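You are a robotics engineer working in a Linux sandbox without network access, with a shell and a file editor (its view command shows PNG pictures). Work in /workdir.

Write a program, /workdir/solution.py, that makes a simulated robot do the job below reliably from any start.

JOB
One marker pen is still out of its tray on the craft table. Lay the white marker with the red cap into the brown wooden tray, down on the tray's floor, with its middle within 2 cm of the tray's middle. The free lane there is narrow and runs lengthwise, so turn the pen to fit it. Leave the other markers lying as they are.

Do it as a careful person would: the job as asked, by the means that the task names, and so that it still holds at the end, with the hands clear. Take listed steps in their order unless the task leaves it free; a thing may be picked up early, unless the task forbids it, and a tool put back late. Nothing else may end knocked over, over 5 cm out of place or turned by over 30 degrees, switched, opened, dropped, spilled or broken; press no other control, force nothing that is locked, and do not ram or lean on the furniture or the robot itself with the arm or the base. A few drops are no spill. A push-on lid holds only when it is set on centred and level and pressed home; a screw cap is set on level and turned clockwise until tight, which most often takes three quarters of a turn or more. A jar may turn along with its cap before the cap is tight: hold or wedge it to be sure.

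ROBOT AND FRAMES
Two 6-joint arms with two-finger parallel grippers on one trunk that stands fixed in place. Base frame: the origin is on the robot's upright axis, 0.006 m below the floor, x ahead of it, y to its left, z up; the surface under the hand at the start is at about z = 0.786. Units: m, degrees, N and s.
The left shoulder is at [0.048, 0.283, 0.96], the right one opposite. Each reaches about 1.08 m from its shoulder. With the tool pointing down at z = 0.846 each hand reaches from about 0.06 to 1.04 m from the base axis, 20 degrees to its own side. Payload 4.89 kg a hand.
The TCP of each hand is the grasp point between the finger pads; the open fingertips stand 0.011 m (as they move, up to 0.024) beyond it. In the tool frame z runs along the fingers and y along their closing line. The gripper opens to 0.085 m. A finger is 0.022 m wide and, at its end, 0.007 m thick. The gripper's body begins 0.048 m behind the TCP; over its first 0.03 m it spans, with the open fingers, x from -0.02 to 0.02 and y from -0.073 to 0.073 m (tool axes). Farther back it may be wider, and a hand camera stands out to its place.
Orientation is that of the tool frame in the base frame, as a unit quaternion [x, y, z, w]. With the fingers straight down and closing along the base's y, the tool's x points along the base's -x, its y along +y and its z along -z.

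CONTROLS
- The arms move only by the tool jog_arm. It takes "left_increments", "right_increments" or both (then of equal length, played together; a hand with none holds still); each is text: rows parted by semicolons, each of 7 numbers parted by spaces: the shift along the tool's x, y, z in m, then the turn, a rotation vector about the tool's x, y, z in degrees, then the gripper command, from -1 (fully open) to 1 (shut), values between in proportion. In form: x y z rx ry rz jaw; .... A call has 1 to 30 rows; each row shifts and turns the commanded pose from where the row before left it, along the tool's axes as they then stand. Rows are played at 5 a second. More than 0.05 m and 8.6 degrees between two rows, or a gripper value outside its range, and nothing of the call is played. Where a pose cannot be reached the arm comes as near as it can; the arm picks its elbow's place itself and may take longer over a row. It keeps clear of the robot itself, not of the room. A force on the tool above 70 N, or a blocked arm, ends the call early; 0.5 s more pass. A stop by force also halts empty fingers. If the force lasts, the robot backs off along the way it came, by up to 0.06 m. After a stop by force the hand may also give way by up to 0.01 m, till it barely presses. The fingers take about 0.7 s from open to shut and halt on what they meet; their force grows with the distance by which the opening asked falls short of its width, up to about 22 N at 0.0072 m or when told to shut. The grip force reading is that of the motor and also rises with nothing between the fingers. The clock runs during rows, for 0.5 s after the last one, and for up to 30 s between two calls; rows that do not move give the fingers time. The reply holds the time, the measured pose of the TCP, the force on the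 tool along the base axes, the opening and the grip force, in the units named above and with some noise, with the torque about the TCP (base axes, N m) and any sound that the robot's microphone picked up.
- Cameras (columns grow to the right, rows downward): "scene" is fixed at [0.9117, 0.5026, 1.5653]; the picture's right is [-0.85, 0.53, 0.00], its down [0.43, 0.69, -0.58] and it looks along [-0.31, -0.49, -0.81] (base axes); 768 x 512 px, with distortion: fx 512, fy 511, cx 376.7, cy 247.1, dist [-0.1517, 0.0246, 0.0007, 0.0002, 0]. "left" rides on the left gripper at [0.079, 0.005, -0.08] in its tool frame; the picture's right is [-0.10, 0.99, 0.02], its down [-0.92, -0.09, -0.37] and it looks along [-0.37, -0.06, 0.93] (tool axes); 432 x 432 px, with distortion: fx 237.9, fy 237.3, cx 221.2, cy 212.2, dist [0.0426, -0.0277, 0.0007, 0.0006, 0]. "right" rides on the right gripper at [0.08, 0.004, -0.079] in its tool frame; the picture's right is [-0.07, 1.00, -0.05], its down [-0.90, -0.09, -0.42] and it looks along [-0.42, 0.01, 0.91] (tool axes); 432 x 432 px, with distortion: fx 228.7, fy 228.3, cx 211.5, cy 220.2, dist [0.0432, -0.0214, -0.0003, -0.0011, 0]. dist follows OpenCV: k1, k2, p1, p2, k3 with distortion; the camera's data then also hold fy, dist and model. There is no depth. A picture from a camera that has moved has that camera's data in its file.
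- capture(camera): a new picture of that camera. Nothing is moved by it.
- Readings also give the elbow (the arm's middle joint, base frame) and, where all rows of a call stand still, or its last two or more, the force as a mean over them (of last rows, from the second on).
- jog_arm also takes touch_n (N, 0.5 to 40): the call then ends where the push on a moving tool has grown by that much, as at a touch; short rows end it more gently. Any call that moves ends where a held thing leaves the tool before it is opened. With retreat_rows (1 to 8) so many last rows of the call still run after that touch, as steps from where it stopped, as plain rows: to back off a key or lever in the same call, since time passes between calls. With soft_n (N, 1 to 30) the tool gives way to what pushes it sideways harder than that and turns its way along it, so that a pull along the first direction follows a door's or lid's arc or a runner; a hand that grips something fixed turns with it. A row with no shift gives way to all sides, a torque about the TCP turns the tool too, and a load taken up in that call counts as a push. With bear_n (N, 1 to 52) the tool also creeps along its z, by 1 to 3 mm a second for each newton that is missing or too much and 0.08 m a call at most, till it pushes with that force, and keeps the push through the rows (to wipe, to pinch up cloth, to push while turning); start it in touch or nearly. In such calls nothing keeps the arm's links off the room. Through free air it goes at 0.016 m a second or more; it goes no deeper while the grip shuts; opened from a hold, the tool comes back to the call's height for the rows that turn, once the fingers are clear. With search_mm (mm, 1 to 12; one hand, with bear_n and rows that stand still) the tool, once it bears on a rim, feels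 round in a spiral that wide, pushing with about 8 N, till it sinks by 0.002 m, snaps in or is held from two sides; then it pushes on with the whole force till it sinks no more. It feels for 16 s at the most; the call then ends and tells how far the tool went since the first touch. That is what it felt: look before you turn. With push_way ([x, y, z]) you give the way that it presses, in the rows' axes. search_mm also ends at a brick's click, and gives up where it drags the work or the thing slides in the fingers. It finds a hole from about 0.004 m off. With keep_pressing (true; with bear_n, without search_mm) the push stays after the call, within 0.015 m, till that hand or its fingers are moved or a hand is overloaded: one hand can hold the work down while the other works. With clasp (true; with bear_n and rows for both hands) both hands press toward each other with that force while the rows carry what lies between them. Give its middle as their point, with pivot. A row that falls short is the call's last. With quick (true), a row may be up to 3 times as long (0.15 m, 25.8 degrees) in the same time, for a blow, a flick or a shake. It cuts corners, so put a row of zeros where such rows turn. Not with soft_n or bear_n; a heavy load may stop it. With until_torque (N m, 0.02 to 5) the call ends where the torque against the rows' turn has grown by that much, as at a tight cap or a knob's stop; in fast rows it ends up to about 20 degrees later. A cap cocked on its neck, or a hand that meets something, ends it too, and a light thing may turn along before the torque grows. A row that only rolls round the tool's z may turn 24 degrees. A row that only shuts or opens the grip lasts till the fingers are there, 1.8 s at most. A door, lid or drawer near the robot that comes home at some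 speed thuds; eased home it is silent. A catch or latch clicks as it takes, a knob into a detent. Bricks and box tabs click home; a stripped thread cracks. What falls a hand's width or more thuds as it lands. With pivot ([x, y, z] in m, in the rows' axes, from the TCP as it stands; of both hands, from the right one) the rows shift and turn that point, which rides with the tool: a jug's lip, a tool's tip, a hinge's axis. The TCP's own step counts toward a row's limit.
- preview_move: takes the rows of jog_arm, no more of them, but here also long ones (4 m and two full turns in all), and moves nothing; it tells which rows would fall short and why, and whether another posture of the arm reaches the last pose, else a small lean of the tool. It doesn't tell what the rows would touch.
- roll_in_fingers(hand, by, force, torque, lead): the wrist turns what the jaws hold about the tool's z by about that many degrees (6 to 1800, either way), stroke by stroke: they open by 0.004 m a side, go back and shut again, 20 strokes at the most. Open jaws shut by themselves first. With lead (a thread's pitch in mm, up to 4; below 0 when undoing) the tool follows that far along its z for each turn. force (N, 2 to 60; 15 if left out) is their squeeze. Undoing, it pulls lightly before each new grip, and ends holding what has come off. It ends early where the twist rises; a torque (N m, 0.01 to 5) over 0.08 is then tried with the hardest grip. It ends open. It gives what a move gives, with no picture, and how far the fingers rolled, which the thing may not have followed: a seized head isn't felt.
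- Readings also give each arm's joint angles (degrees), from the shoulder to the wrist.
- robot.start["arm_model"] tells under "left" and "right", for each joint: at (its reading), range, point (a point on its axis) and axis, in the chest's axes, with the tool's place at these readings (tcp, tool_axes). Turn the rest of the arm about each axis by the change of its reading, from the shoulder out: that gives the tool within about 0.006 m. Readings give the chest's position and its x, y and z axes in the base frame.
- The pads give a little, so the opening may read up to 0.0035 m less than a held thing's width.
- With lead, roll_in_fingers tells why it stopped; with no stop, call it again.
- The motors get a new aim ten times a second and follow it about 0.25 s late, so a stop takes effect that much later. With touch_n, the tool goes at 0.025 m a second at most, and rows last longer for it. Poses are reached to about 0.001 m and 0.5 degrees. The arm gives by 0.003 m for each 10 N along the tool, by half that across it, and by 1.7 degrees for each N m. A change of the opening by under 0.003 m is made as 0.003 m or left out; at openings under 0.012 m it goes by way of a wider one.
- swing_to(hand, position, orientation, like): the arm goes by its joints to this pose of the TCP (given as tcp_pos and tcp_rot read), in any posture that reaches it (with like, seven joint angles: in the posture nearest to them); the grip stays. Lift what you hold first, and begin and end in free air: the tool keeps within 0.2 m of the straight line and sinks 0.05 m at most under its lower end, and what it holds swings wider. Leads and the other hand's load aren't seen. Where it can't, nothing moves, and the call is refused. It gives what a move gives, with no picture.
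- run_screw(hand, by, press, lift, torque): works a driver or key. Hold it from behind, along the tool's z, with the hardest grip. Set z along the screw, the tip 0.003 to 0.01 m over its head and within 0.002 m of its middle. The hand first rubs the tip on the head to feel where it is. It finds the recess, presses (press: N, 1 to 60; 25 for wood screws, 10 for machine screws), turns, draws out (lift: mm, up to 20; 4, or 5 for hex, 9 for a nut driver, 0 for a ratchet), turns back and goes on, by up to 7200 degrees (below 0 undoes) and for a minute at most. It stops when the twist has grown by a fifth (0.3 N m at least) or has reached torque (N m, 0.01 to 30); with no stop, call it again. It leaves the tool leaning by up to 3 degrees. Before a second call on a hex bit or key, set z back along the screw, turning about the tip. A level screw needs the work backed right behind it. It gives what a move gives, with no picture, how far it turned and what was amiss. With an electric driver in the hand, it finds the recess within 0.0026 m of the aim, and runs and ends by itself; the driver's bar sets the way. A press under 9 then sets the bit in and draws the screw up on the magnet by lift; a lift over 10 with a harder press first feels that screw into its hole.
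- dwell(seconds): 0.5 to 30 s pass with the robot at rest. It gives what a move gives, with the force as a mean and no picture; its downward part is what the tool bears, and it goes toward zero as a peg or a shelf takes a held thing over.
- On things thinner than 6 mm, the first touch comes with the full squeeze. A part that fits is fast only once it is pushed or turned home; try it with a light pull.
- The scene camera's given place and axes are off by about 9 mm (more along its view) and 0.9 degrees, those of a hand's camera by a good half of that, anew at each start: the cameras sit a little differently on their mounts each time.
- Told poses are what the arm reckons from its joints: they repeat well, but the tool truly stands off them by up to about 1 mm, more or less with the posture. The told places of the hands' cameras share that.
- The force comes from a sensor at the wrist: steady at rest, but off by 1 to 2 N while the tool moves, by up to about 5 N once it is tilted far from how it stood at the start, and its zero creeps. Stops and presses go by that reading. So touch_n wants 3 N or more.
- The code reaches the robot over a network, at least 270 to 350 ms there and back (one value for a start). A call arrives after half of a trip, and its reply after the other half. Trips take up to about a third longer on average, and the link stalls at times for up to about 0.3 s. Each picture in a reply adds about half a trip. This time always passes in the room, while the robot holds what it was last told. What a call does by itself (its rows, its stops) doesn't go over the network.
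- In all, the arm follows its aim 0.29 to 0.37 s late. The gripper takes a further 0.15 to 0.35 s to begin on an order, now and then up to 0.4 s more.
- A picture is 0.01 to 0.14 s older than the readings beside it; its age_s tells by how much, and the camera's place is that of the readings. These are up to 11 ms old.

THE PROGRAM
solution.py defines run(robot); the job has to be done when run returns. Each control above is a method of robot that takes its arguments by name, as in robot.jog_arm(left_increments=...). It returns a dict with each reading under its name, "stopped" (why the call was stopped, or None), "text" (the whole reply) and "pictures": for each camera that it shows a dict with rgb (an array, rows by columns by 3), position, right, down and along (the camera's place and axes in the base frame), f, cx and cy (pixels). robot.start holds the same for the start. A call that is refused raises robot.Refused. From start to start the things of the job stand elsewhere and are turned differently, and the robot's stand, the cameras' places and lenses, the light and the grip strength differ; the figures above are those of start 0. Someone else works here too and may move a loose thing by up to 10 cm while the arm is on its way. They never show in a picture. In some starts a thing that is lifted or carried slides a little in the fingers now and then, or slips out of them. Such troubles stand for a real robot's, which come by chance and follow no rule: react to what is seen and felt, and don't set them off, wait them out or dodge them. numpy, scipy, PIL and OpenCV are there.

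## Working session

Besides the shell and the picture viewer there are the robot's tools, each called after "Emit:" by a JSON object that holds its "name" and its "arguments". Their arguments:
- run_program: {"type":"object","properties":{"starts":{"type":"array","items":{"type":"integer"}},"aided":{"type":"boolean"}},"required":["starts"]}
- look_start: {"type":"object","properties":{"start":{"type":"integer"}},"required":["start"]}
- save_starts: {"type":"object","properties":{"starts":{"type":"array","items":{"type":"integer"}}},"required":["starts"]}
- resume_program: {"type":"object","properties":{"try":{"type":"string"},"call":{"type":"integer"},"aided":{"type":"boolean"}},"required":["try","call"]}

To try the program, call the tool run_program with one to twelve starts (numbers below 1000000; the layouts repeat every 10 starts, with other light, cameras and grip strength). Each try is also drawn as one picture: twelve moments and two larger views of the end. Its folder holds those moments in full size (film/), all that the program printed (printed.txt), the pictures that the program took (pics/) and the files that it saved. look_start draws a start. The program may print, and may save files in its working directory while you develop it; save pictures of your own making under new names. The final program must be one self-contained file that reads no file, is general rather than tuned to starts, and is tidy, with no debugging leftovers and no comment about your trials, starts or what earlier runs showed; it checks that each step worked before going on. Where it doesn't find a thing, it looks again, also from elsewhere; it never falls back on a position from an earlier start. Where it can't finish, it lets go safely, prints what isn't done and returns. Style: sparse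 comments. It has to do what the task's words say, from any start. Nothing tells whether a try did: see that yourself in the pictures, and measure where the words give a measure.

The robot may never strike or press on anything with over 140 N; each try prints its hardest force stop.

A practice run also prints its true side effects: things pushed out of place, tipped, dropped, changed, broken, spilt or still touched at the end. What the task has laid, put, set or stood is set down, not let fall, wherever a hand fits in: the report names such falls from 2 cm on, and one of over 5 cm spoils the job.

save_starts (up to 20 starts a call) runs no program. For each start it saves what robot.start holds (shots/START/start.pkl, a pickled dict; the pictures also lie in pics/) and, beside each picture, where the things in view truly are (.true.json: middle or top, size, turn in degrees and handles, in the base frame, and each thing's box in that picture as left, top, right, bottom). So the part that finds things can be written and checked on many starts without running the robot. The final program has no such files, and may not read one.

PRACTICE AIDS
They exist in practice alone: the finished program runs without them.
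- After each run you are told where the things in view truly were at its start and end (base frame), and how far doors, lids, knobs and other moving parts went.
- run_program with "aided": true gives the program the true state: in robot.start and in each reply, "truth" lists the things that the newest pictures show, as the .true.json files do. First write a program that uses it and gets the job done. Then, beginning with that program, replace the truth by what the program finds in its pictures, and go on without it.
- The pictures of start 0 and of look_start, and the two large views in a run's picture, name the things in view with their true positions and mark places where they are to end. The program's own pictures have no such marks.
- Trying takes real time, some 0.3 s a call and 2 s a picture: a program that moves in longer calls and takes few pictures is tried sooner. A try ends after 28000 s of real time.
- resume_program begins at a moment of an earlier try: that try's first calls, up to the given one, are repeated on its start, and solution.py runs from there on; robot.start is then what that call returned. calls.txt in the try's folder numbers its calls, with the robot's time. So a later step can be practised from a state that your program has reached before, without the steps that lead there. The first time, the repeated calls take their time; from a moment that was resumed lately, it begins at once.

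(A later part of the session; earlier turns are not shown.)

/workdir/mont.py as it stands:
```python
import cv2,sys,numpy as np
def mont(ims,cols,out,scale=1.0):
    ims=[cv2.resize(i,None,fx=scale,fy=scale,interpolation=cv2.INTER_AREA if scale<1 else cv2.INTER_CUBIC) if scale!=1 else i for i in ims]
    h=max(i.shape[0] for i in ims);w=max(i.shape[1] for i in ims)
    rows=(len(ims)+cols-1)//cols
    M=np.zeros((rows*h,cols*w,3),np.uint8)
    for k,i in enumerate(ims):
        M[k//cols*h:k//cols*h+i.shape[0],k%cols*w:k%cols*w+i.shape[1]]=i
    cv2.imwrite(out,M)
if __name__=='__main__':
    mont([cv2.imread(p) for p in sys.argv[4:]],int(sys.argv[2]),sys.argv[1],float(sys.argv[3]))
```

View /workdir/view/a.png

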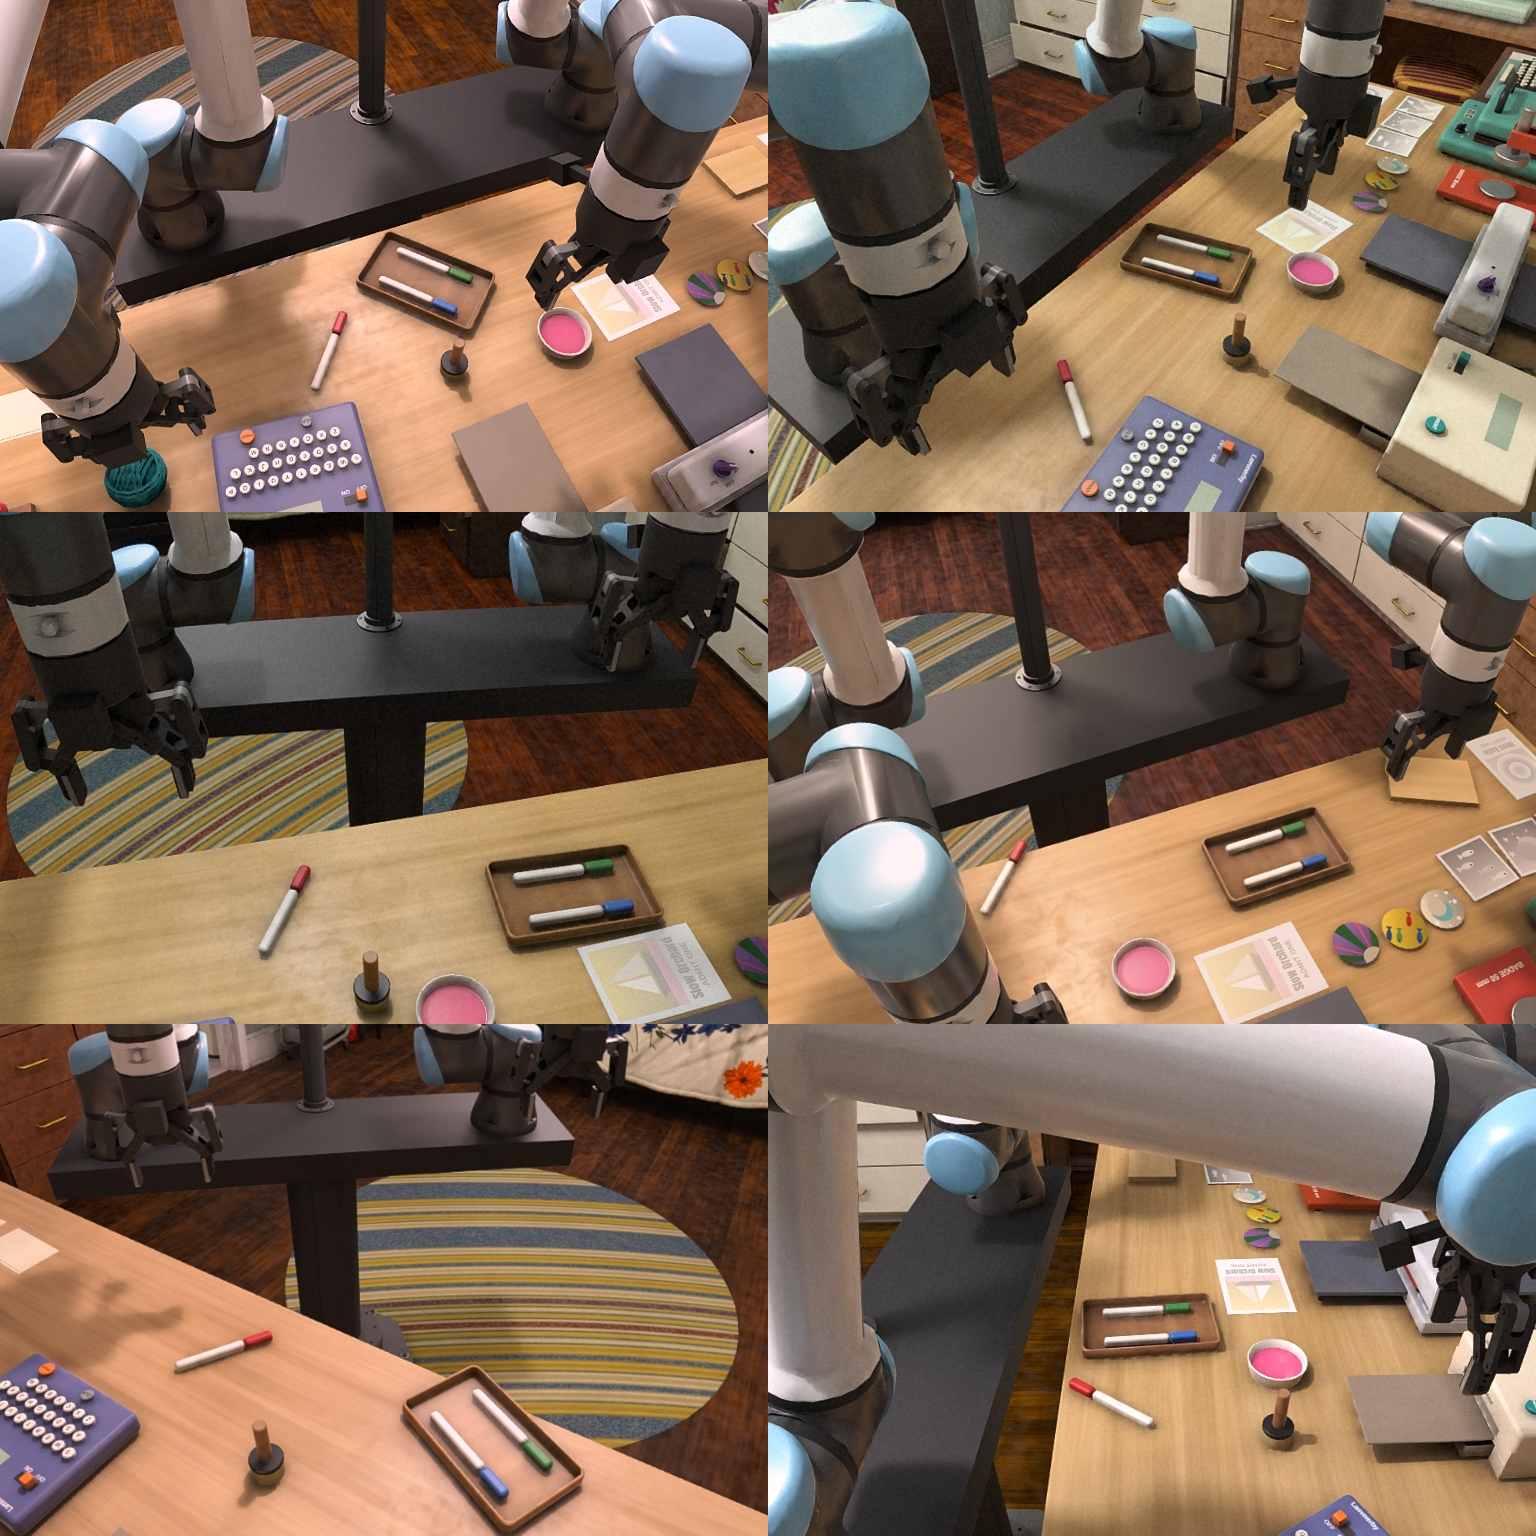

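View /workdir/view/b.png

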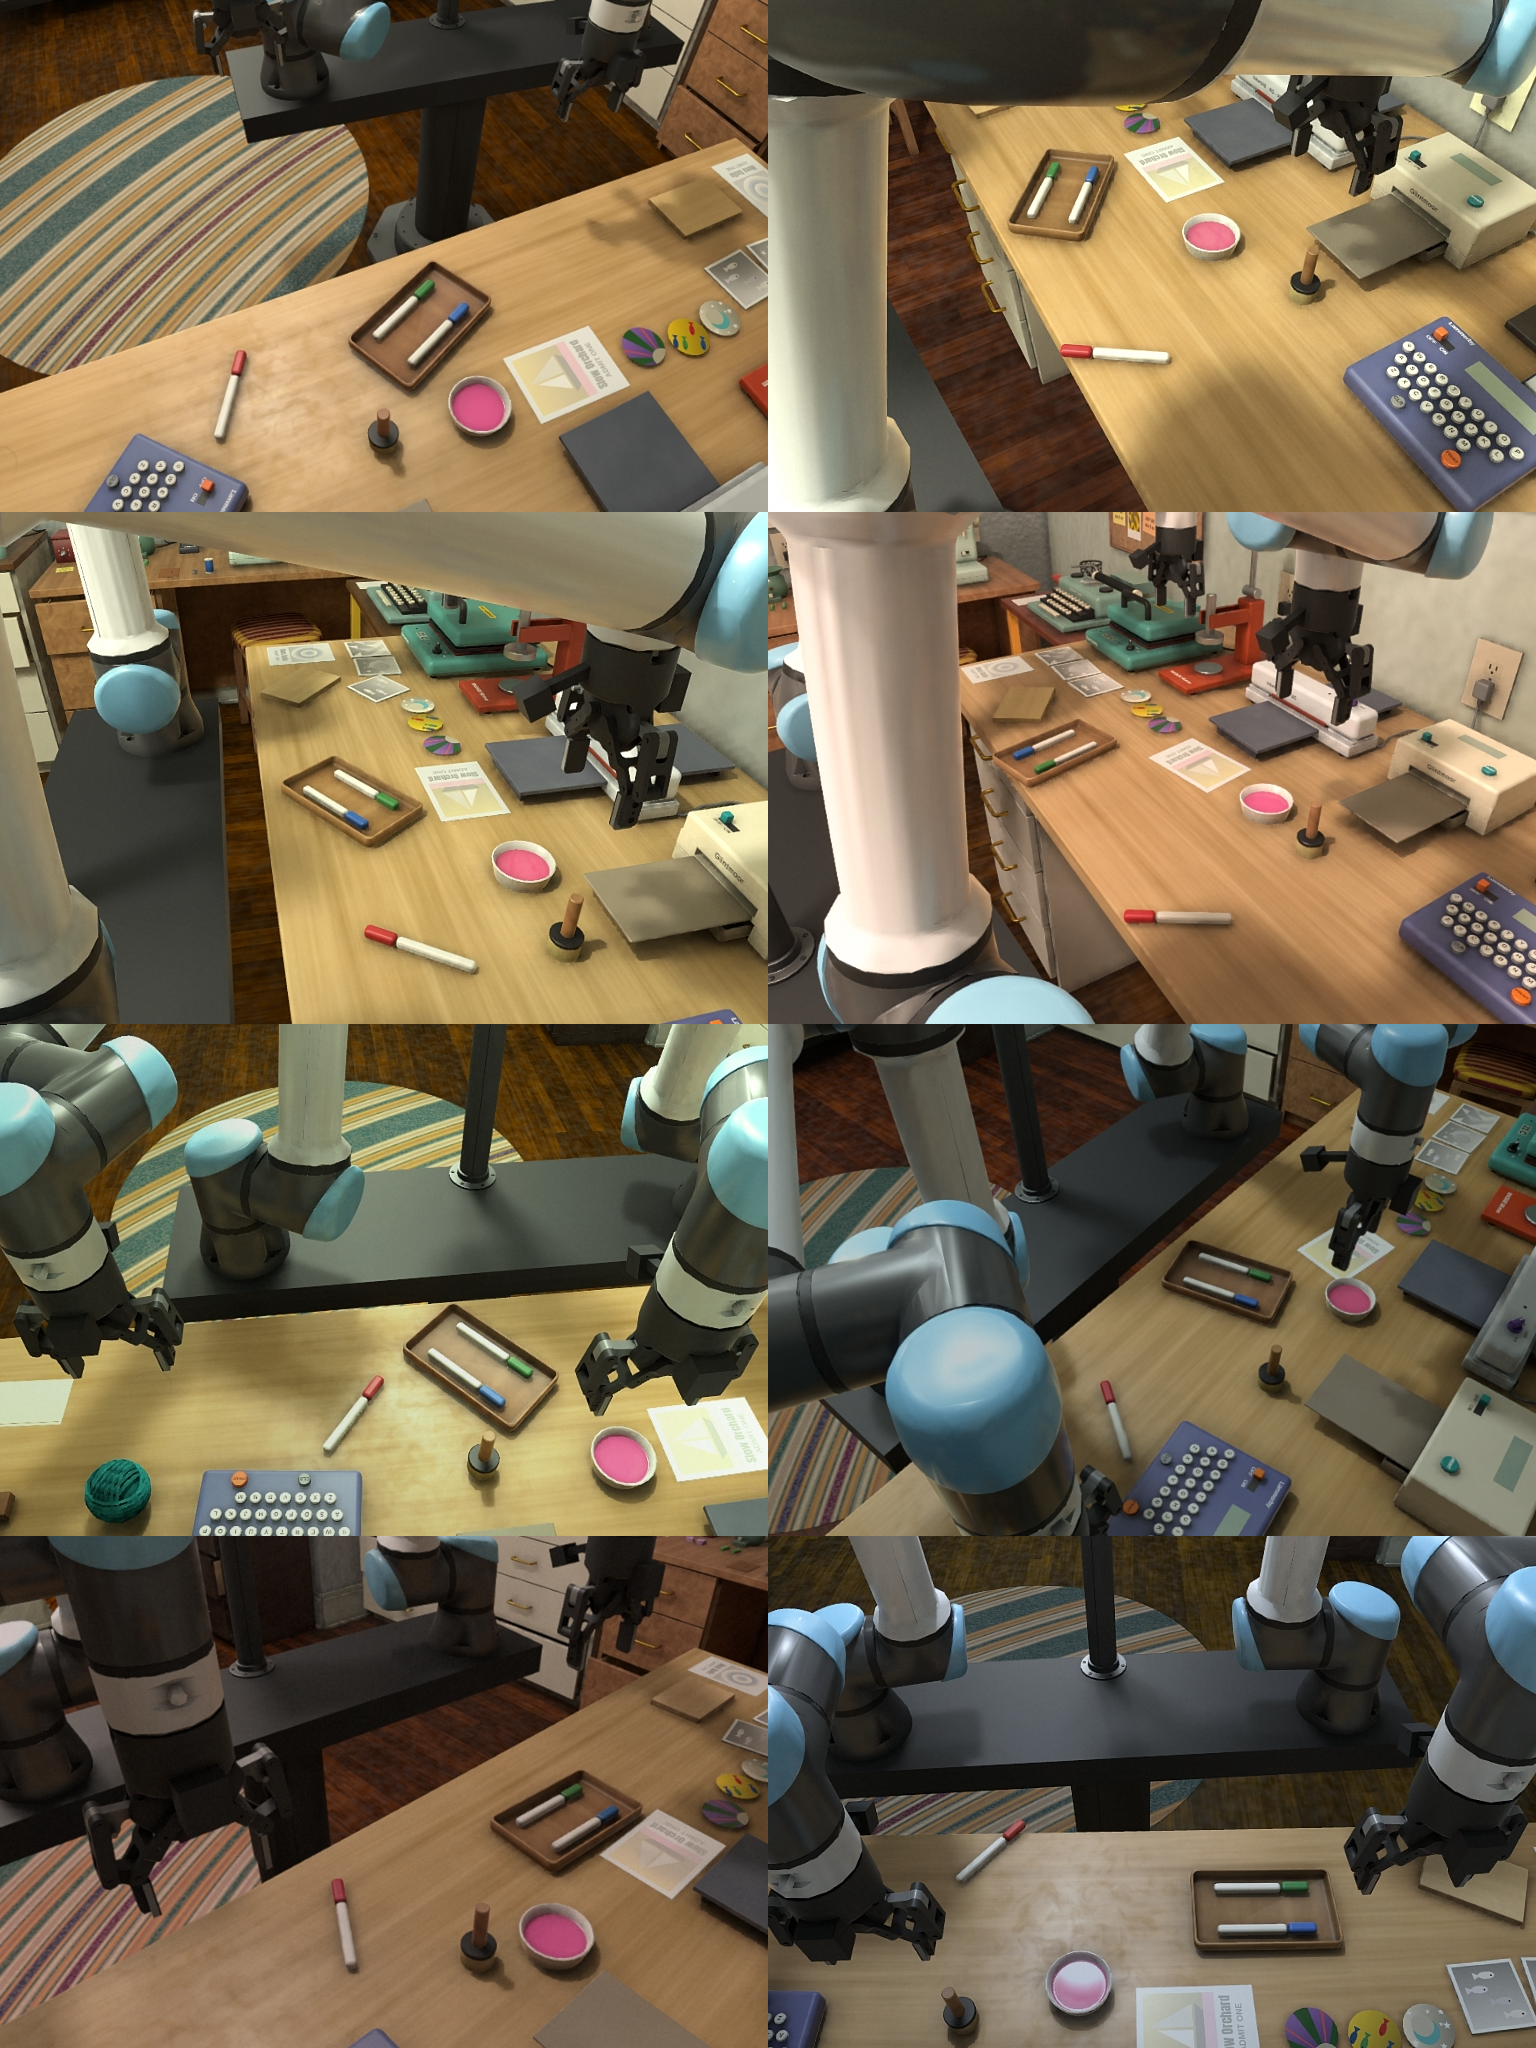

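```bash
cd /workdir; cat > solution.py <<'E'
import pickle
import numpy as np
from scipy.spatial.transform import Rotation as Rot

def down(yaw):
    c,s=np.cos(yaw),np.sin(yaw)
    return Rot.from_matrix(np.array([[c,s,0],[s,-c,0],[0,0,-1]]).T)

class B:
    def __init__(s,robot):
        s.r=robot; s.st=dict(robot.start); s.w={'left':.085,'right':.085}; s.log=[]
    def pose(s,h): return np.array(s.st[h+'_tcp_pos']),Rot.from_quat(s.st[h+'_tcp_rot'])
    def rows(s,h,p,R,step=.04,turn=8.):
        p0,R0=s.pose(h)
        rv=(R0.inv()*R).as_rotvec(); d=p-p0
        n=int(max(1,np.ceil(np.linalg.norm(d)/step),np.ceil(np.degrees(np.linalg.norm(rv))/turn)))
        out=[]
        for i in range(n):
            Ri=R0*Rot.from_rotvec(rv*i/n)
            out.append([*Ri.inv().apply(d/n),*np.degrees(rv/n),1-2*s.w[h]/.085])
        return out
    def jog(s,h,rows,show=False,**k):
        r=s.r.jog_arm(**{h+'_increments':';'.join(' '.join('%.5f'%v for v in x) for x in rows)},**k)
        s.st.update(r)
        print('t',r['t'],h,r[h+'_tcp_pos'],'w',r[h+'_width'],'g',r[h+'_grasp_force'],'F',r[h+'_wrist_force'],r['stopped'],list(r['pictures']))
        if show: print(r['text'],list(r))
        return r
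    def go(s,h,p,yaw,step=.04,**k):
        print('  aim',np.round(p,4))
        return s.jog(h,s.rows(h,np.array(p),down(yaw),step),**k)
    def grip(s,h,w,**k):
        s.w[h]=w
        return s.jog(h,[[0]*6+[1-2*w/.085]],**k)
    def cap(s,c,tag):
        r=s.r.capture(camera=c); s.st.update(r)
        s.log.append((tag,c,{k:v for k,v in s.st.items() if k!='arm_model'}))
        return r

def run(robot):
    b=B(robot)
    def truth():
        T=b.st['truth']; T=T['things'] if isinstance(T,dict) else T
        tray=[t for t in T if t['name']=='game piece tray inside'][0]
        pen=[t for t in T if t['name']=='marker pen'][0]
        print(pen,tray)
        return pen,tray
    pen,tray=truth()
    base={'left':np.array([.06,.42]),'right':np.array([.06,-.42])}
    h=min(base,key=lambda k:max(np.linalg.norm(base[k]-pen['centre'][:2]),np.linalg.norm(base[k]-tray['top'][:2])))
    o='left' if h=='right' else 'right'
    zt=pen['foot_top_z'][0]
    b.go(o,[.38,.55*(1 if o=='left' else -1),1.1],np.pi,show=True)
    r=robot.preview_move(**{h+'_increments':'-0.8 0 0 0 0 0 -1'}); print(r)
    r=robot.preview_move(**{h+'_increments':'0.1 0 0 0 0 0 -1'}); print(r)
    yaw=np.radians(pen['yaw'])
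    b.go(h,[*pen['centre'][:2],zt+.2],yaw); r=b.cap(h,'pen20'); print(r['text'],list(r))
    b.go(h,[*pen['centre'][:2],zt+.13],yaw); b.cap(h,'pen13'); b.cap('scene','pen13')
    pen,tray=truth();yaw=np.radians(pen['yaw'])
    b.w[h]=.045
    b.go(h,[*pen['centre'][:2],zt+.06],yaw); b.cap(h,'pen06')
    pen,tray=truth();yaw=np.radians(pen['yaw'])
    for w in (.06,.03,.045):
        b.w[h]=w
        b.go(h,[*pen['centre'][:2],zt+.045],yaw)
        b.grip(h,w)
        r=b.go(h,[*pen['centre'][:2],zt+.01],yaw,step=.002,touch_n=3,show=w==.06)
        print('touch',w,r[h+'_tcp_pos'][2]-zt)
    b.go(h,b.pose(h)[0]+[0,0,.004],yaw); b.cap(h,'bottom')
    b.grip(h,0,show=True); b.cap(h,'gripped')
    b.go(h,b.pose(h)[0]+[0,0,.04],yaw,step=.01); b.cap(h,'lifted'); truth()
    ty=np.radians(tray['yaw']+90)
    ty=yaw+(ty-yaw+np.pi/2)%np.pi-np.pi/2
    b.go(h,b.pose(h)[0],ty)
    p=b.pose(h)[0]
    b.go(h,(p+[*tray['top'][:2],p[2]])/2,ty,step=.025); b.cap(h,'half')
    b.go(h,[*tray['top'][:2],p[2]],ty,step=.025); b.cap(h,'over'); b.cap('scene','over');pen,tray=truth()
    b.go(h,[*tray['top'][:2],zt+.045],ty,step=.01); b.cap(h,'low')
    b.go(h,[*tray['top'][:2],zt+.02],ty,step=.002,touch_n=3); b.cap(h,'down');truth()
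    b.grip(h,.024); b.cap(h,'open');truth()
    b.go(h,b.pose(h)[0]+[0,0,.04],ty,step=.01)
    b.w[h]=.085
    b.go(h,b.pose(h)[0]+[0,0,.07],ty); b.cap(h,'end'); b.cap('scene','end');truth()
    pickle.dump(b.log,open('log.pkl','wb'))
E
```

```text
(no output)
```

Emit:
{"name": "run_program", "arguments": {"starts": [0,1], "aided": true}}

```text
start 0: the program ran to its end; ended at 65 s after 41 calls; force stops 0; side effects: none; picture: runs/002_start0/film.png
truly, at the start (base frame, m): marker pen middle [0.706, -0.162, 0.793], turned 110.0 degrees; game piece tray inside top [0.901, 0.155, 0.79], turned 115.0 degrees; marker pen middle [0.887, 0.186, 0.797], turned 25.0 degrees; marker pen middle [0.915, 0.126, 0.797], turned 25.0 degrees; label maker clear button middle [0.795, -0.316, 0.825], slid to -0.0 (shut 0.0, open 0.003); label maker print button middle [0.744, -0.378, 0.825], slid to -0.0 (shut 0.0, open 0.003); label maker b key middle [0.789, -0.362, 0.825], slid to -0.0 (shut 0.0, open 0.003); label maker n key middle [0.777, -0.376, 0.825], slid to -0.0 (shut 0.0, open 0.003); label maker v key middle [0.8, -0.348, 0.825], slid to -0.0 (shut 0.0, open 0.003); label maker m key middle [0.766, -0.39, 0.825], slid to -0.0 (shut 0.0, open 0.003); label maker c key middle [0.811, -0.334, 0.825], slid to -0.0 (shut 0.0, open 0.003); label maker x key middle [0.823, -0.32, 0.825], slid to -0.0 (shut 0.0, open 0.003); label maker z key middle [0.834, -0.306, 0.825], slid to -0.0 (shut 0.0, open 0.003); label maker h key middle [0.799, -0.382, 0.825], slid to -0.0 (shut 0.0, open 0.003); label maker g key middle [0.811, -0.368, 0.825], slid to -0.0 (shut 0.0, open 0.003); label maker j key middle [0.788, -0.396, 0.825], slid to -0.0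 (shut 0.0, open 0.003)
truly, at the end (base frame, m): marker pen middle [0.705, -0.159, 0.793], turned 105.0 degrees; game piece tray inside top [0.905, 0.147, 0.79], turned 115.0 degrees; marker pen middle [0.888, 0.186, 0.797], turned 22.0 degrees; marker pen middle [0.919, 0.117, 0.797], turned 25.0 degrees; game piece tray middle [0.905, 0.147, 0.796], turned 115.0 degrees; paint dauber middle [0.901, -0.102, 0.828], turned 30.0 degrees; dish of pink paint middle [1.069, -0.029, 0.798], turned 102.0 degrees; ticket in a laminating pouch middle [1.152, 0.089, 0.786], turned 141.0 degrees; gift card middle [0.411, -0.533, 0.786], turned -131.0 degrees; gift card middle [0.31, -0.657, 0.786], turned -126.0 degrees; rubber stamp middle [0.535, -0.634, 0.822], turned -129.0 degrees; rubber stamp middle [0.485, -0.696, 0.822], turned -129.0 degrees; knitting mill yarn guide middle [0.652, -0.719, 0.968], slid to 0.0 (shut 0.0, open 0.014); yarn ball middle [0.618, -0.547, 0.821], turned -14.0 degrees; badge blank with its print middle [1.247, 0.181, 0.788], turned 80.0 degrees; ink pad middle [0.4, -0.769, 0.793], turned -129.0 degrees
truly, parts that move: label maker clear button slides from 0 (shut) to 3 (open) mm: -0 at the start, -0 to -0 on the way, -0 at the end; label maker print button slides from 0 (shut) to 3 (open) mm: -0 at the start, -0 to -0 on the way, -0 at the end; label maker b key slides from 0 (shut) to 3 (open) mm: -0 at the start, -0 to -0 on the way, -0 at the end; label maker n key slides from 0 (shut) to 3 (open) mm: -0 at the start, -0 to -0 on the way, -0 at the end; label maker v key slides from 0 (shut) to 3 (open) mm: -0 at the start, -0 to -0 on the way, -0 at the end; label maker m key slides from 0 (shut) to 3 (open) mm: -0 at the start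, -0 to -0 on the way, -0 at the end; label maker c key slides from 0 (shut) to 3 (open) mm: -0 at the start, -0 to -0 on the way, -0 at the end; label maker x key slides from 0 (shut) to 3 (open) mm: -0 at the start, -0 to -0 on the way, -0 at the end
s allow a turn about the tool's z of", 'chest position', 'chest axes', 'truth', 'pictures']
  aim [ 0.7063 -0.1621  0.8521]
t 42.2 left [0.7059, -0.1621, 0.8522] w 0.0129 g 21.7 F [0.5, -0.7, -0.8] None []
{'name': 'marker pen', 'centre': [0.706, -0.162, 0.833], 'size': [0.136, 0.015, 0.014], 'yaw': 110.0, 'tilt': 1, 'foot_top_z': [0.826, 0.841]} {'name': 'game piece tray inside', 'top': [0.901, 0.155, 0.79], 'size': [0.104, 0.18], 'yaw': 115.0}
  aim [ 0.7059 -0.1621  0.8522]
t 44.3 left [0.7059, -0.1621, 0.8522] w 0.0 g 15.6 F [0.1, -0.5, 0.6] stopped in row 4 (left hand): the held thing left the tool; the commanded pose is now the measured one []
  aim [ 0.8034 -0.0035  0.8522]
t 47.0 left [0.8036, -0.0038, 0.8524] w 0.0 g 15.1 F [0.2, -0.5, -0.1] None []
  aim [0.901  0.155  0.8522]
t 50.2 left [0.901, 0.1547, 0.8528] w 0.0 g 16.1 F [0.3, -0.1, 0.2] None []
{'name': 'marker pen', 'centre': [0.705, -0.159, 0.793], 'size': [0.136, 0.015, 0.014], 'yaw': 105.0, 'tilt': 0, 'foot_top_z': [0.786, 0.8]} {'name': 'game piece tray inside', 'top': [0.901, 0.155, 0.79], 'size': [0.104, 0.18], 'yaw': 115.0}
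  aim [0.901 0.155 0.831]
t 53.0 left [0.9014, 0.1555, 0.8305] w 0.0 g 15.3 F [-0.2, 0.0, 0.4] None []
  aim [0.901 0.155 0.806]
t 56.8 left [0.9015, 0.1555, 0.814] w 0.0 g 15.7 F [0.1, -0.9, 1.0] stopped in row 12 (left hand): the force on the tool changed by as much as was asked; the commanded pose now lies on the row's line, as far along as the tool got []
{'name': 'marker pen', 'centre': [0.705, -0.159, 0.793], 'size': [0.136, 0.015, 0.014], 'yaw': 105.0, 'tilt': 0, 'foot_top_z': [0.786, 0.8]} {'name': 'game piece tray inside', 'top': [0.901, 0.155, 0.79], 'size': [0.104, 0.18], 'yaw': 115.0}
t 59.1 left [0.9014, 0.1556, 0.8141] w 0.0239 g 0.1 F [0.5, -0.9, 0.1] None []
{'name': 'marker pen', 'centre': [0.705, -0.159, 0.793], 'size': [0.136, 0.015, 0.014], 'yaw': 105.0, 'tilt': 0, 'foot_top_z': [0.786, 0.8]} {'name': 'game piece tray inside', 'top': [0.905, 0.147, 0.79], 'size': [0.104, 0.18], 'yaw': 115.0}
  aim [0.9014 0.1556 0.8541]
t 61.8 left [0.9015, 0.1556, 0.8543] w 0.0239 g 0.1 F [0.0, -0.5, -0.7] None []
  aim [0.9015 0.1556 0.9243]
t 64.0 left [0.9004, 0.155, 0.9238] w 0.0847 g 0.1 F [0.0, -0.4, -0.2] None []
{'name': 'marker pen', 'centre': [0.705, -0.159, 0.793], 'size': [0.136, 0.015, 0.014], 'yaw': 105.0, 'tilt': 0, 'foot_top_z': [0.786, 0.8]} {'name': 'game piece tray inside', 'top': [0.905, 0.147, 0.79], 'size': [0.104, 0.18], 'yaw': 115.0}

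start 1: the program ran to its end; ended at 58 s after 41 calls; force stops 0; side effects: none; picture: runs/002_start1/film.png
truly, at the start (base frame, m): marker pen middle [0.312, -0.092, 0.78], turned 148.0 degrees; game piece tray inside top [0.355, 0.065, 0.777], turned 98.0 degrees; marker pen middle [0.35, 0.097, 0.784], turned 8.0 degrees; marker pen middle [0.359, 0.032, 0.784], turned 8.0 degrees; label maker y key middle [0.581, -0.381, 0.812], slid to -0.0 (shut 0.0, open 0.003); label maker t key middle [0.572, -0.366, 0.812], slid to -0.0 (shut 0.0, open 0.003); label maker u key middle [0.591, -0.396, 0.812], slid to -0.0 (shut 0.0, open 0.003); label maker r key middle [0.562, -0.351, 0.812], slid to -0.0 (shut 0.0, open 0.003); label maker i key middle [0.601, -0.411, 0.812], slid to -0.0 (shut 0.0, open 0.003); label maker g key middle [0.559, -0.385, 0.812], slid to -0.0 (shut 0.0, open 0.003); label maker h key middle [0.569, -0.4, 0.812], slid to -0.0 (shut 0.0, open 0.003); label maker f key middle [0.549, -0.37, 0.812], slid to -0.0 (shut 0.0, open 0.003); label maker e key middle [0.552, -0.336, 0.812], slid to -0.0 (shut 0.0, open 0.003); label maker j key middle [0.578, -0.415, 0.812], slid to -0.0 (shut 0.0, open 0.003); label maker o key middle [0.611, -0.426, 0.812], slid to -0.0 (shut 0.0, open 0.003); label maker d key middle [0.539, -0.355, 0.812], slid to -0.0 (shut 0.0, open 0.003)
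truly, at the end (base frame, m): marker pen middle [0.355, 0.066, 0.784], turned -172.0 degrees; game piece tray inside top [0.355, 0.065, 0.777], turned 98.0 degrees; marker pen middle [0.35, 0.098, 0.784], turned 8.0 degrees; marker pen middle [0.359, 0.032, 0.784], turned 8.0 degrees; game piece tray middle [0.355, 0.065, 0.783], turned 98.0 degrees; dish of pink paint middle [0.537, -0.018, 0.786], turned 93.0 degrees; ticket in a laminating pouch middle [0.523, 0.186, 0.774], turned -174.0 degrees; paint dauber middle [0.525, -0.141, 0.816], turned 37.0 degrees; plywood door sign middle [0.336, 0.613, 0.779], turned -87.0 degrees; coaster with a transfer middle [0.497, 0.581, 0.775], turned -85.0 degrees; badge blank with its print middle [0.547, 0.324, 0.776], turned 115.0 degrees; badge blank with its print middle [0.537, 0.482, 0.776], turned 174.0 degrees; coaster with a transfer middle [0.492, 0.685, 0.775], turned -91.0 degrees; heat press heat dial middle [0.617, 0.641, 0.827], turned to 0.0 degrees (shut 0.0, open 120.0); badge blank with its print middle [0.559, 0.41, 0.776], turned 145.0 degrees; ticket in a laminating pouch middle [0.327, 0.788, 0.774], turned -87.0 degrees
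truly, parts that move: label maker y key slides from 0 (shut) to 3 (open) mm: -0 at the start, -0 to -0 on the way, -0 at the end; label maker t key slides from 0 (shut) to 3 (open) mm: -0 at the start, -0 to -0 on the way, -0 at the end; label maker u key slides from 0 (shut) to 3 (open) mm: -0 at the start, -0 to -0 on the way, -0 at the end; label maker r key slides from 0 (shut) to 3 (open) mm: -0 at the start, -0 to -0 on the way, -0 at the end; label maker i key slides from 0 (shut) to 3 (open) mm: -0 at the start, -0 to -0 on the way, -0 at the end; label maker g key slides from 0 (shut) to 3 (open) mm: -0 at the start, -0 to -0 on the way, -0 at the end; label maker h key slides from 0 (shut) to 3 (open) mm: -0 at the start, -0 to -0 on the way, -0 at the end; label maker f key slides from 0 (shut) to 3 (open) mm: -0 at the start, -0 to -0 on the way, -0 at the end
t_grasp_force', 'right_joint angles', 'right_elbow', "right joints allow a turn about the tool's z of", 'chest position', 'chest axes', 'truth', 'pictures']
  aim [ 0.312  -0.0924  0.839 ]
t 37.9 right [0.3116, -0.0925, 0.8389] w 0.0132 g 44.0 F [0.1, -0.1, -0.3] None []
{'name': 'marker pen', 'centre': [0.312, -0.092, 0.821], 'size': [0.136, 0.015, 0.014], 'yaw': 148.0, 'tilt': 0, 'foot_top_z': [0.814, 0.828]} {'name': 'game piece tray inside', 'top': [0.355, 0.065, 0.777], 'size': [0.104, 0.18], 'yaw': 98.0}
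  aim [ 0.3116 -0.0925  0.8389]
t 40.3 right [0.3117, -0.0924, 0.8387] w 0.0129 g 43.6 F [0.1, 0.3, -0.3] None []
  aim [ 0.3334 -0.0137  0.8387]
t 42.1 right [0.3333, -0.0134, 0.8386] w 0.0129 g 9.3 F [-0.2, -0.2, -0.1] None []
  aim [0.355  0.065  0.8387]
t 44.3 right [0.3549, 0.0648, 0.8388] w 0.0129 g 44.0 F [0.2, -0.3, -0.1] None []
{'name': 'marker pen', 'centre': [0.355, 0.065, 0.82], 'size': [0.136, 0.015, 0.014], 'yaw': -172.0, 'tilt': 0, 'foot_top_z': [0.813, 0.827]} {'name': 'game piece tray inside', 'top': [0.355, 0.065, 0.777], 'size': [0.104, 0.18], 'yaw': 98.0}
  aim [0.355 0.065 0.818]
t 46.9 right [0.3552, 0.0656, 0.818] w 0.0129 g 44.1 F [-0.2, 0.1, -0.2] None []
  aim [0.355 0.065 0.793]
t 50.3 right [0.3549, 0.0657, 0.8034] w 0.0129 g 43.7 F [0.2, 0.1, 0.6] stopped in row 10 (right hand): the force on the tool changed by as much as was asked; the commanded pose now lies on the row's line, as far along as the tool got []
{'name': 'marker pen', 'centre': [0.355, 0.066, 0.785], 'size': [0.136, 0.015, 0.014], 'yaw': -172.0, 'tilt': 0, 'foot_top_z': [0.777, 0.792]} {'name': 'game piece tray inside', 'top': [0.355, 0.065, 0.777], 'size': [0.104, 0.18], 'yaw': 98.0}
t 52.4 right [0.3549, 0.0657, 0.8034] w 0.0238 g 0.1 F [0.3, -0.1, 0.7] None []
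{'name': 'marker pen', 'centre': [0.355, 0.066, 0.784], 'size': [0.136, 0.015, 0.014], 'yaw': -172.0, 'tilt': 0, 'foot_top_z': [0.777, 0.791]} {'name': 'game piece tray inside', 'top': [0.355, 0.065, 0.777], 'size': [0.104, 0.18], 'yaw': 98.0}
  aim [0.3549 0.0657 0.8434]
t 54.8 right [0.3554, 0.065, 0.8437] w 0.0238 g 0.1 F [-0.2, 0.2, -0.2] None []
  aim [0.3554 0.065  0.9137]
t 56.7 right [0.3553, 0.0649, 0.9137] w 0.0851 g 0.0 F [0.3, 0.3, -0.2] None []
{'name': 'marker pen', 'centre': [0.355, 0.066, 0.784], 'size': [0.136, 0.015, 0.014], 'yaw': -172.0, 'tilt': 0, 'foot_top_z': [0.777, 0.791]} {'name': 'game piece tray inside', 'top': [0.355, 0.065, 0.777], 'size': [0.104, 0.18], 'yaw': 98.0}
```

```bash
cd /workdir; ls runs/002_start0 runs/002_start0/pics | head -20; grep -v "^{'name" runs/002_start0/printed.txt | grep -v -E "^(left|right)_(wrist|elbow|tcp|width|grasp)|^chest" | cut -c1-900 | head -60
```

```text
runs/002_start0:
calls.txt
film
film.png
log.pkl
pics
printed.txt
solution.py

runs/002_start0/pics:
000_left.json
000_left.png
000_right.json
000_right.png
000_scene.json
000_scene.png
006_left.json
006_left.png
008_left.json
008_left.png
  aim [ 0.38 -0.55  1.1 ]
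t 3.1 right [0.3797, -0.5498, 1.0999] w 0.0851 g 0.2 F [-0.5, 0.4, -0.2] None []
t: 3.1
left_joint angles: [5.1, -3.1, 0.0, 107.3, 104.3, 89.9, 5.1]
right_joint angles: [-45.1, -24.3, 0.0, 115.1, 91.0, 89.8, -45.2]
right joints allow a turn about the tool's z of: [220.0, -130.0]
{'stopped': None, 'text': 'left hand would fall short: row 1 (row 1: joint 3 at its end (1 is at the shoulder); short by 0.401 m and 0.0 degrees; no clear posture reaches the last pose from here)', 'left hand would fall short': 'row 1 (row 1: joint 3 at its end (1 is at the shoulder); short by 0.401 m and 0.0 degrees; no clear posture reaches the last pose from here)', 'truth': [{'name': 'marker pen', 'centre': [0.706, -0.162, 0.793], 'size': [0.136, 0.015, 0.014], 'yaw': 110.0, 'tilt': 0, 'foot_top_z': [0.786, 0.8]}, {'name': 'game piece tray inside', 'top': [0.901, 0.155, 0.79], 'size': [0.104, 0.18], 'yaw': 115.0}, {'name': 'marker pen', 'centre': [0.887, 0.186, 0.797], 'size': [0.136, 0.015, 0.014], 'yaw': 25.0, 'tilt': 0, 'foot_top_z': [0.79, 0.804]}, {'name': 'marker pen', 'centre': [0.915, 0.126, 0.797], 'size': [0.136, 0.015, 0.014], 'yaw': 25.0, 'tilt': 0, 'foot_top_z': [0.79, 0
{'stopped': None, 'text': 'every row is in reach', 'every row is in reach': '', 'truth': [{'name': 'marker pen', 'centre': [0.706, -0.162, 0.793], 'size': [0.136, 0.015, 0.014], 'yaw': 110.0, 'tilt': 0, 'foot_top_z': [0.786, 0.8]}, {'name': 'game piece tray inside', 'top': [0.901, 0.155, 0.79], 'size': [0.104, 0.18], 'yaw': 115.0}, {'name': 'marker pen', 'centre': [0.887, 0.186, 0.797], 'size': [0.136, 0.015, 0.014], 'yaw': 25.0, 'tilt': 0, 'foot_top_z': [0.79, 0.804]}, {'name': 'marker pen', 'centre': [0.915, 0.126, 0.797], 'size': [0.136, 0.015, 0.014], 'yaw': 25.0, 'tilt': 0, 'foot_top_z': [0.79, 0.804]}, {'name':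 'gift card', 'centre': [0.411, -0.533, 0.786], 'size': [0.127, 0.076, 0.001], 'yaw': -131.0, 'tilt': 0, 'foot_top_z': [0.786, 0.787]}, {'name': 'gift card', 'centre': [0.31, -0.657, 0.786], 'size': [0.127, 0.076, 0.001], 'yaw': -126.0, 'tilt': 0, 'foot_top_z': [0.786, 0.787]
  aim [ 0.706 -0.162  0.986]
t 7.6 left [0.706, -0.1623, 0.9853] w 0.0851 g 0.1 F [0.5, -0.3, 0.0] None []
taken ['stopped', 'text', 'taken', 'truth', 'pictures']
  aim [ 0.706 -0.162  0.916]
t 9.6 left [0.7061, -0.1621, 0.9173] w 0.0851 g 0.1 F [0.0, -0.1, 0.7] None []
  aim [ 0.706 -0.162  0.846]
t 13.0 left [0.7058, -0.1618, 0.8457] w 0.0452 g 0.0 F [0.7, 0.1, 0.2] None []
  aim [ 0.706 -0.162  0.831]
t 15.5 left [0.706, -0.1619, 0.831] w 0.0604 g 0.1 F [0.8, -0.3, 1.0] None []
t 16.8 left [0.706, -0.1619, 0.8309] w 0.0604 g 0.0 F [0.5, 0.2, 1.0] None []
  aim [ 0.706 -0.162  0.796]
t 21.1 left [0.7061, -0.162, 0.8052] w 0.0604 g 0.0 F [0.0, -0.2, 1.2] stopped in row 17 (left hand): the force on the tool changed by as much as was asked; the commanded pose now lies on the row's line, as far along as the tool got []
t: 21.1
left_joint angles: [33.2, 63.7, 0.0, 41.2, 104.7, 90.1, -36.8]
right_joint angles: [-44.9, -24.2, 0.0, 115.1, 90.9, 90.0, -45.0]
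left joints allow a turn about the tool's z of: [130.0, -210.0]
stopped in row 17 (left hand): the force on the tool changed by as much as was asked; the commanded pose now lies on the row's line, as far along as the tool got ['stopped', 'text', 't', 'left_tcp_pos', 'left_tcp_rot', 'left_wrist_force', 'left_wrist_torque', 'left_width', 'left_grasp_force', 'left_joint angles', 'left_elbow', 'right_tcp_pos', 'right_tcp_rot', 'right_wrist_force', 'right_wrist_torque', 'right_width', 'right_grasp_force', 'right_joint angles', 'right_elbow', "left joints allow a turn about the tool's z of", 'chest position', 'chest axes', 'stopped in row 17 (left hand)', 'truth', 'pictures']
touch 0.06 0.019199999999999995
  aim [ 0.706 -0.162  0.831]
t 23.1 left [0.7059, -0.1621, 0.8308] w 0.0304 g 0.0 F [0.1, -0.5, 0.4] None []
t 24.4 left [0.7059, -0.1621, 0.8308] w 0.0304 g 0.1 F [0.0, -0.6, 0.2] None []
  aim [ 0.706 -0.162  0.796]
t 28.1 left [0.706, -0.1617, 0.8099] w 0.0304 g 0.0 F [-0.3, -0.6, 0.1] stopped in row 14 (left hand): the force on the tool changed by as much as was asked; the commanded pose now lies on the row's line, as far along as the tool got []
touch 0.03 0.02389999999999992
  aim [ 0.706 -0.162  0.831]
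t 30.1 left [0.7061, -0.1614, 0.8307] w 0.0452 g 0.1 F [-0.1, -0.5, -0.5] None []
t 31.4 left [0.7061, -0.1614, 0.8307] w 0.0452 g 0.0 F [-0.2, -0.7, -0.5] None []
  aim [ 0.706 -0.162  0.796]
t 35.2 left [0.7064, -0.1619, 0.8081] w 0.0452 g 0.1 F [-0.2, -0.4, 1.7] stopped in row 14 (left hand): the force on the tool changed by as much as was asked; the commanded pose now lies on the row's line, as far along as the tool got []
touch 0.045 0.02210000000000001
  aim [ 0.7064 -0.1619  0.8121]
t 36.5 left [0.7064, -0.162, 0.8121] w 0.0452 g 0.0 F [0.0, 0.1, 0.0] None []
t 39.6 left [0.7063, -0.1621, 0.8121] w 0.0133 g 21.6 F [0.3, 0.3, 0.0] None []
t: 39.6
left_mean force: [0.25, 0.27, 0.0]
left_joint angles: [33.3, 63.4, 0.0, 40.9, 104.2, 90.4, -36.7]
right_mean force: [-0.63, 0.13, 0.43]
right_joint angles: [-44.9, -24.2, 0.0, 115.1, 90.9, 90.0, -45.0]
left joints allow a turn about the tool's z of: [130.0, -210.0]
  aim [ 0.7063 -0.1621  0.8521]
t 42.2 left [0.7059, -0.1621, 0.8522] w 0.0129 g 21.7 F [0.5, -0.7, -0.8] None []
  aim [ 0.7059 -0.1621  0.8522]
t 44.3 left [0.7059, -0.1621, 0.8522] w 0.0 g 15.6 F [0.1, -0.5, 0.6] stopped in row 4 (left hand): the held thing left the tool; the commanded pose is now the measured one []
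  aim [ 0.8034 -0.0035  0.8522]
t 47.0 left [0.8036, -0.0038, 0.8524] w 0.0 g 15.1 F [0.2, -0.5, -0.1] None []
  aim [0.901  0.155  0.8522]
t 50.2 left [0.901, 0.1547, 0.8528] w 0.0 g 16.1 F [0.3, -0.1, 0.2] None []
  aim [0.901 0.155 0.831]
t 53.0 left [0.9014, 0.1555, 0.8305] w 0.0 g 15.3 F [-0.2, 0.0, 0.4] None []
  aim [0.901 0.155 0.806]
t 56.8 left [0.9015, 0.1555, 0.814] w 0.0 g 15.7 F [0.1, -0.9, 1.0] stopped in row 12 (left hand): the force on the tool changed by as much as was asked; the commanded pose now lies on the row's line, as far along as the tool got []
t 59.1 left [0.9014, 0.1556, 0.8141] w 0.0239 g 0.1 F [0.5, -0.9, 0.1] None []
```

```bash
cd /workdir; python - <<'E'
import pickle,cv2
from mont import mont
L=pickle.load(open('runs/002_start1/log.pkl','rb'))
ims=[]
for tag,c,st in L:
    if c=='scene': continue
    im=st['pictures'][c]['rgb'][...,::-1].copy(); cv2.putText(im,tag,(5,15),0,.6,(0,255,255),2); ims.append(im)
mont(ims,4,'view/a.png')
E
grep touch runs/002_start1/printed.txt | cut -c1-100
```

```text
touch 0.06 0.019100000000000006
touch 0.03 0.023900000000000032
touch 0.045 0.02210000000000001
```

View /workdir/view/a.png

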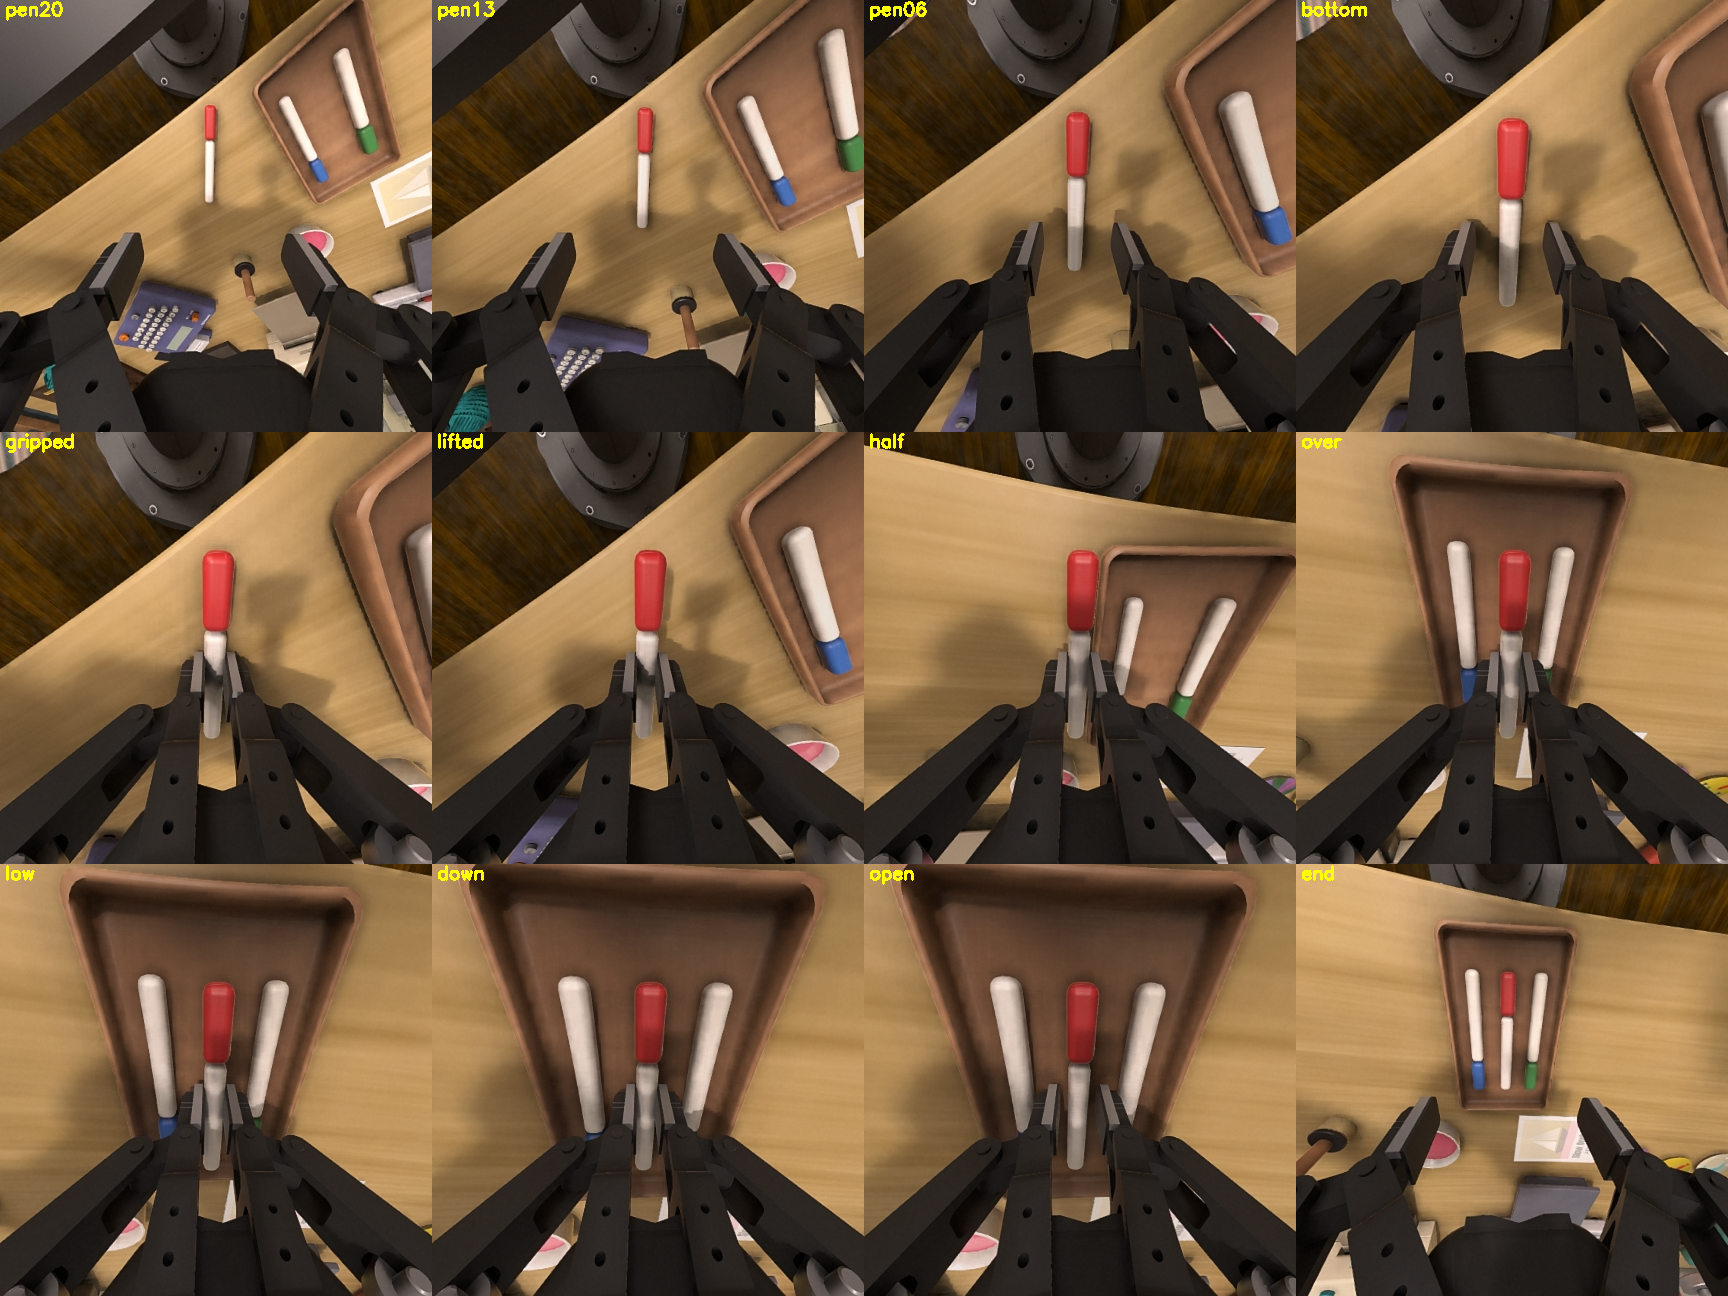

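Emit:
{"name": "save_starts", "arguments": {"starts": [20,21,22,23,24,25,26,27,28,29,30,31,32,33,34,35,36,37,38,39]}}

```text
shots/20: start.pkl, pics/000_scene.true.json, pics/000_right.true.json, pics/000_left.true.json
shots/21: start.pkl, pics/000_scene.true.json, pics/000_right.true.json, pics/000_left.true.json
shots/22: start.pkl, pics/000_scene.true.json, pics/000_right.true.json, pics/000_left.true.json
shots/23: start.pkl, pics/000_scene.true.json, pics/000_right.true.json, pics/000_left.true.json
shots/24: start.pkl, pics/000_scene.true.json, pics/000_right.true.json, pics/000_left.true.json
shots/25: start.pkl, pics/000_scene.true.json, pics/000_right.true.json, pics/000_left.true.json
shots/26: start.pkl, pics/000_scene.true.json, pics/000_right.true.json, pics/000_left.true.json
shots/27: start.pkl, pics/000_scene.true.json, pics/000_right.true.json, pics/000_left.true.json
shots/28: start.pkl, pics/000_scene.true.json, pics/000_right.true.json, pics/000_left.true.json
shots/29: start.pkl, pics/000_scene.true.json, pics/000_right.true.json, pics/000_left.true.json
shots/30: start.pkl, pics/000_scene.true.json, pics/000_right.true.json, pics/000_left.true.json
shots/31: start.pkl, pics/000_scene.true.json, pics/000_right.true.json, pics/000_left.true.json
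shots/32: start.pkl, pics/000_scene.true.json, pics/000_right.true.json, pics/000_left.true.json
shots/33: start.pkl, pics/000_scene.true.json, pics/000_right.true.json, pics/000_left.true.json
shots/34: start.pkl, pics/000_scene.true.json, pics/000_right.true.json, pics/000_left.true.json
shots/35: start.pkl, pics/000_scene.true.json, pics/000_right.true.json, pics/000_left.true.json
shots/36: start.pkl, pics/000_scene.true.json, pics/000_right.true.json, pics/000_left.true.json
shots/37: start.pkl, pics/000_scene.true.json, pics/000_right.true.json, pics/000_left.true.json
shots/38: start.pkl, pics/000_scene.true.json, pics/000_right.true.json, pics/000_left.true.json
shots/39: start.pkl, pics/000_scene.true.json, pics/000_right.true.json, pics/000_left.true.json
```

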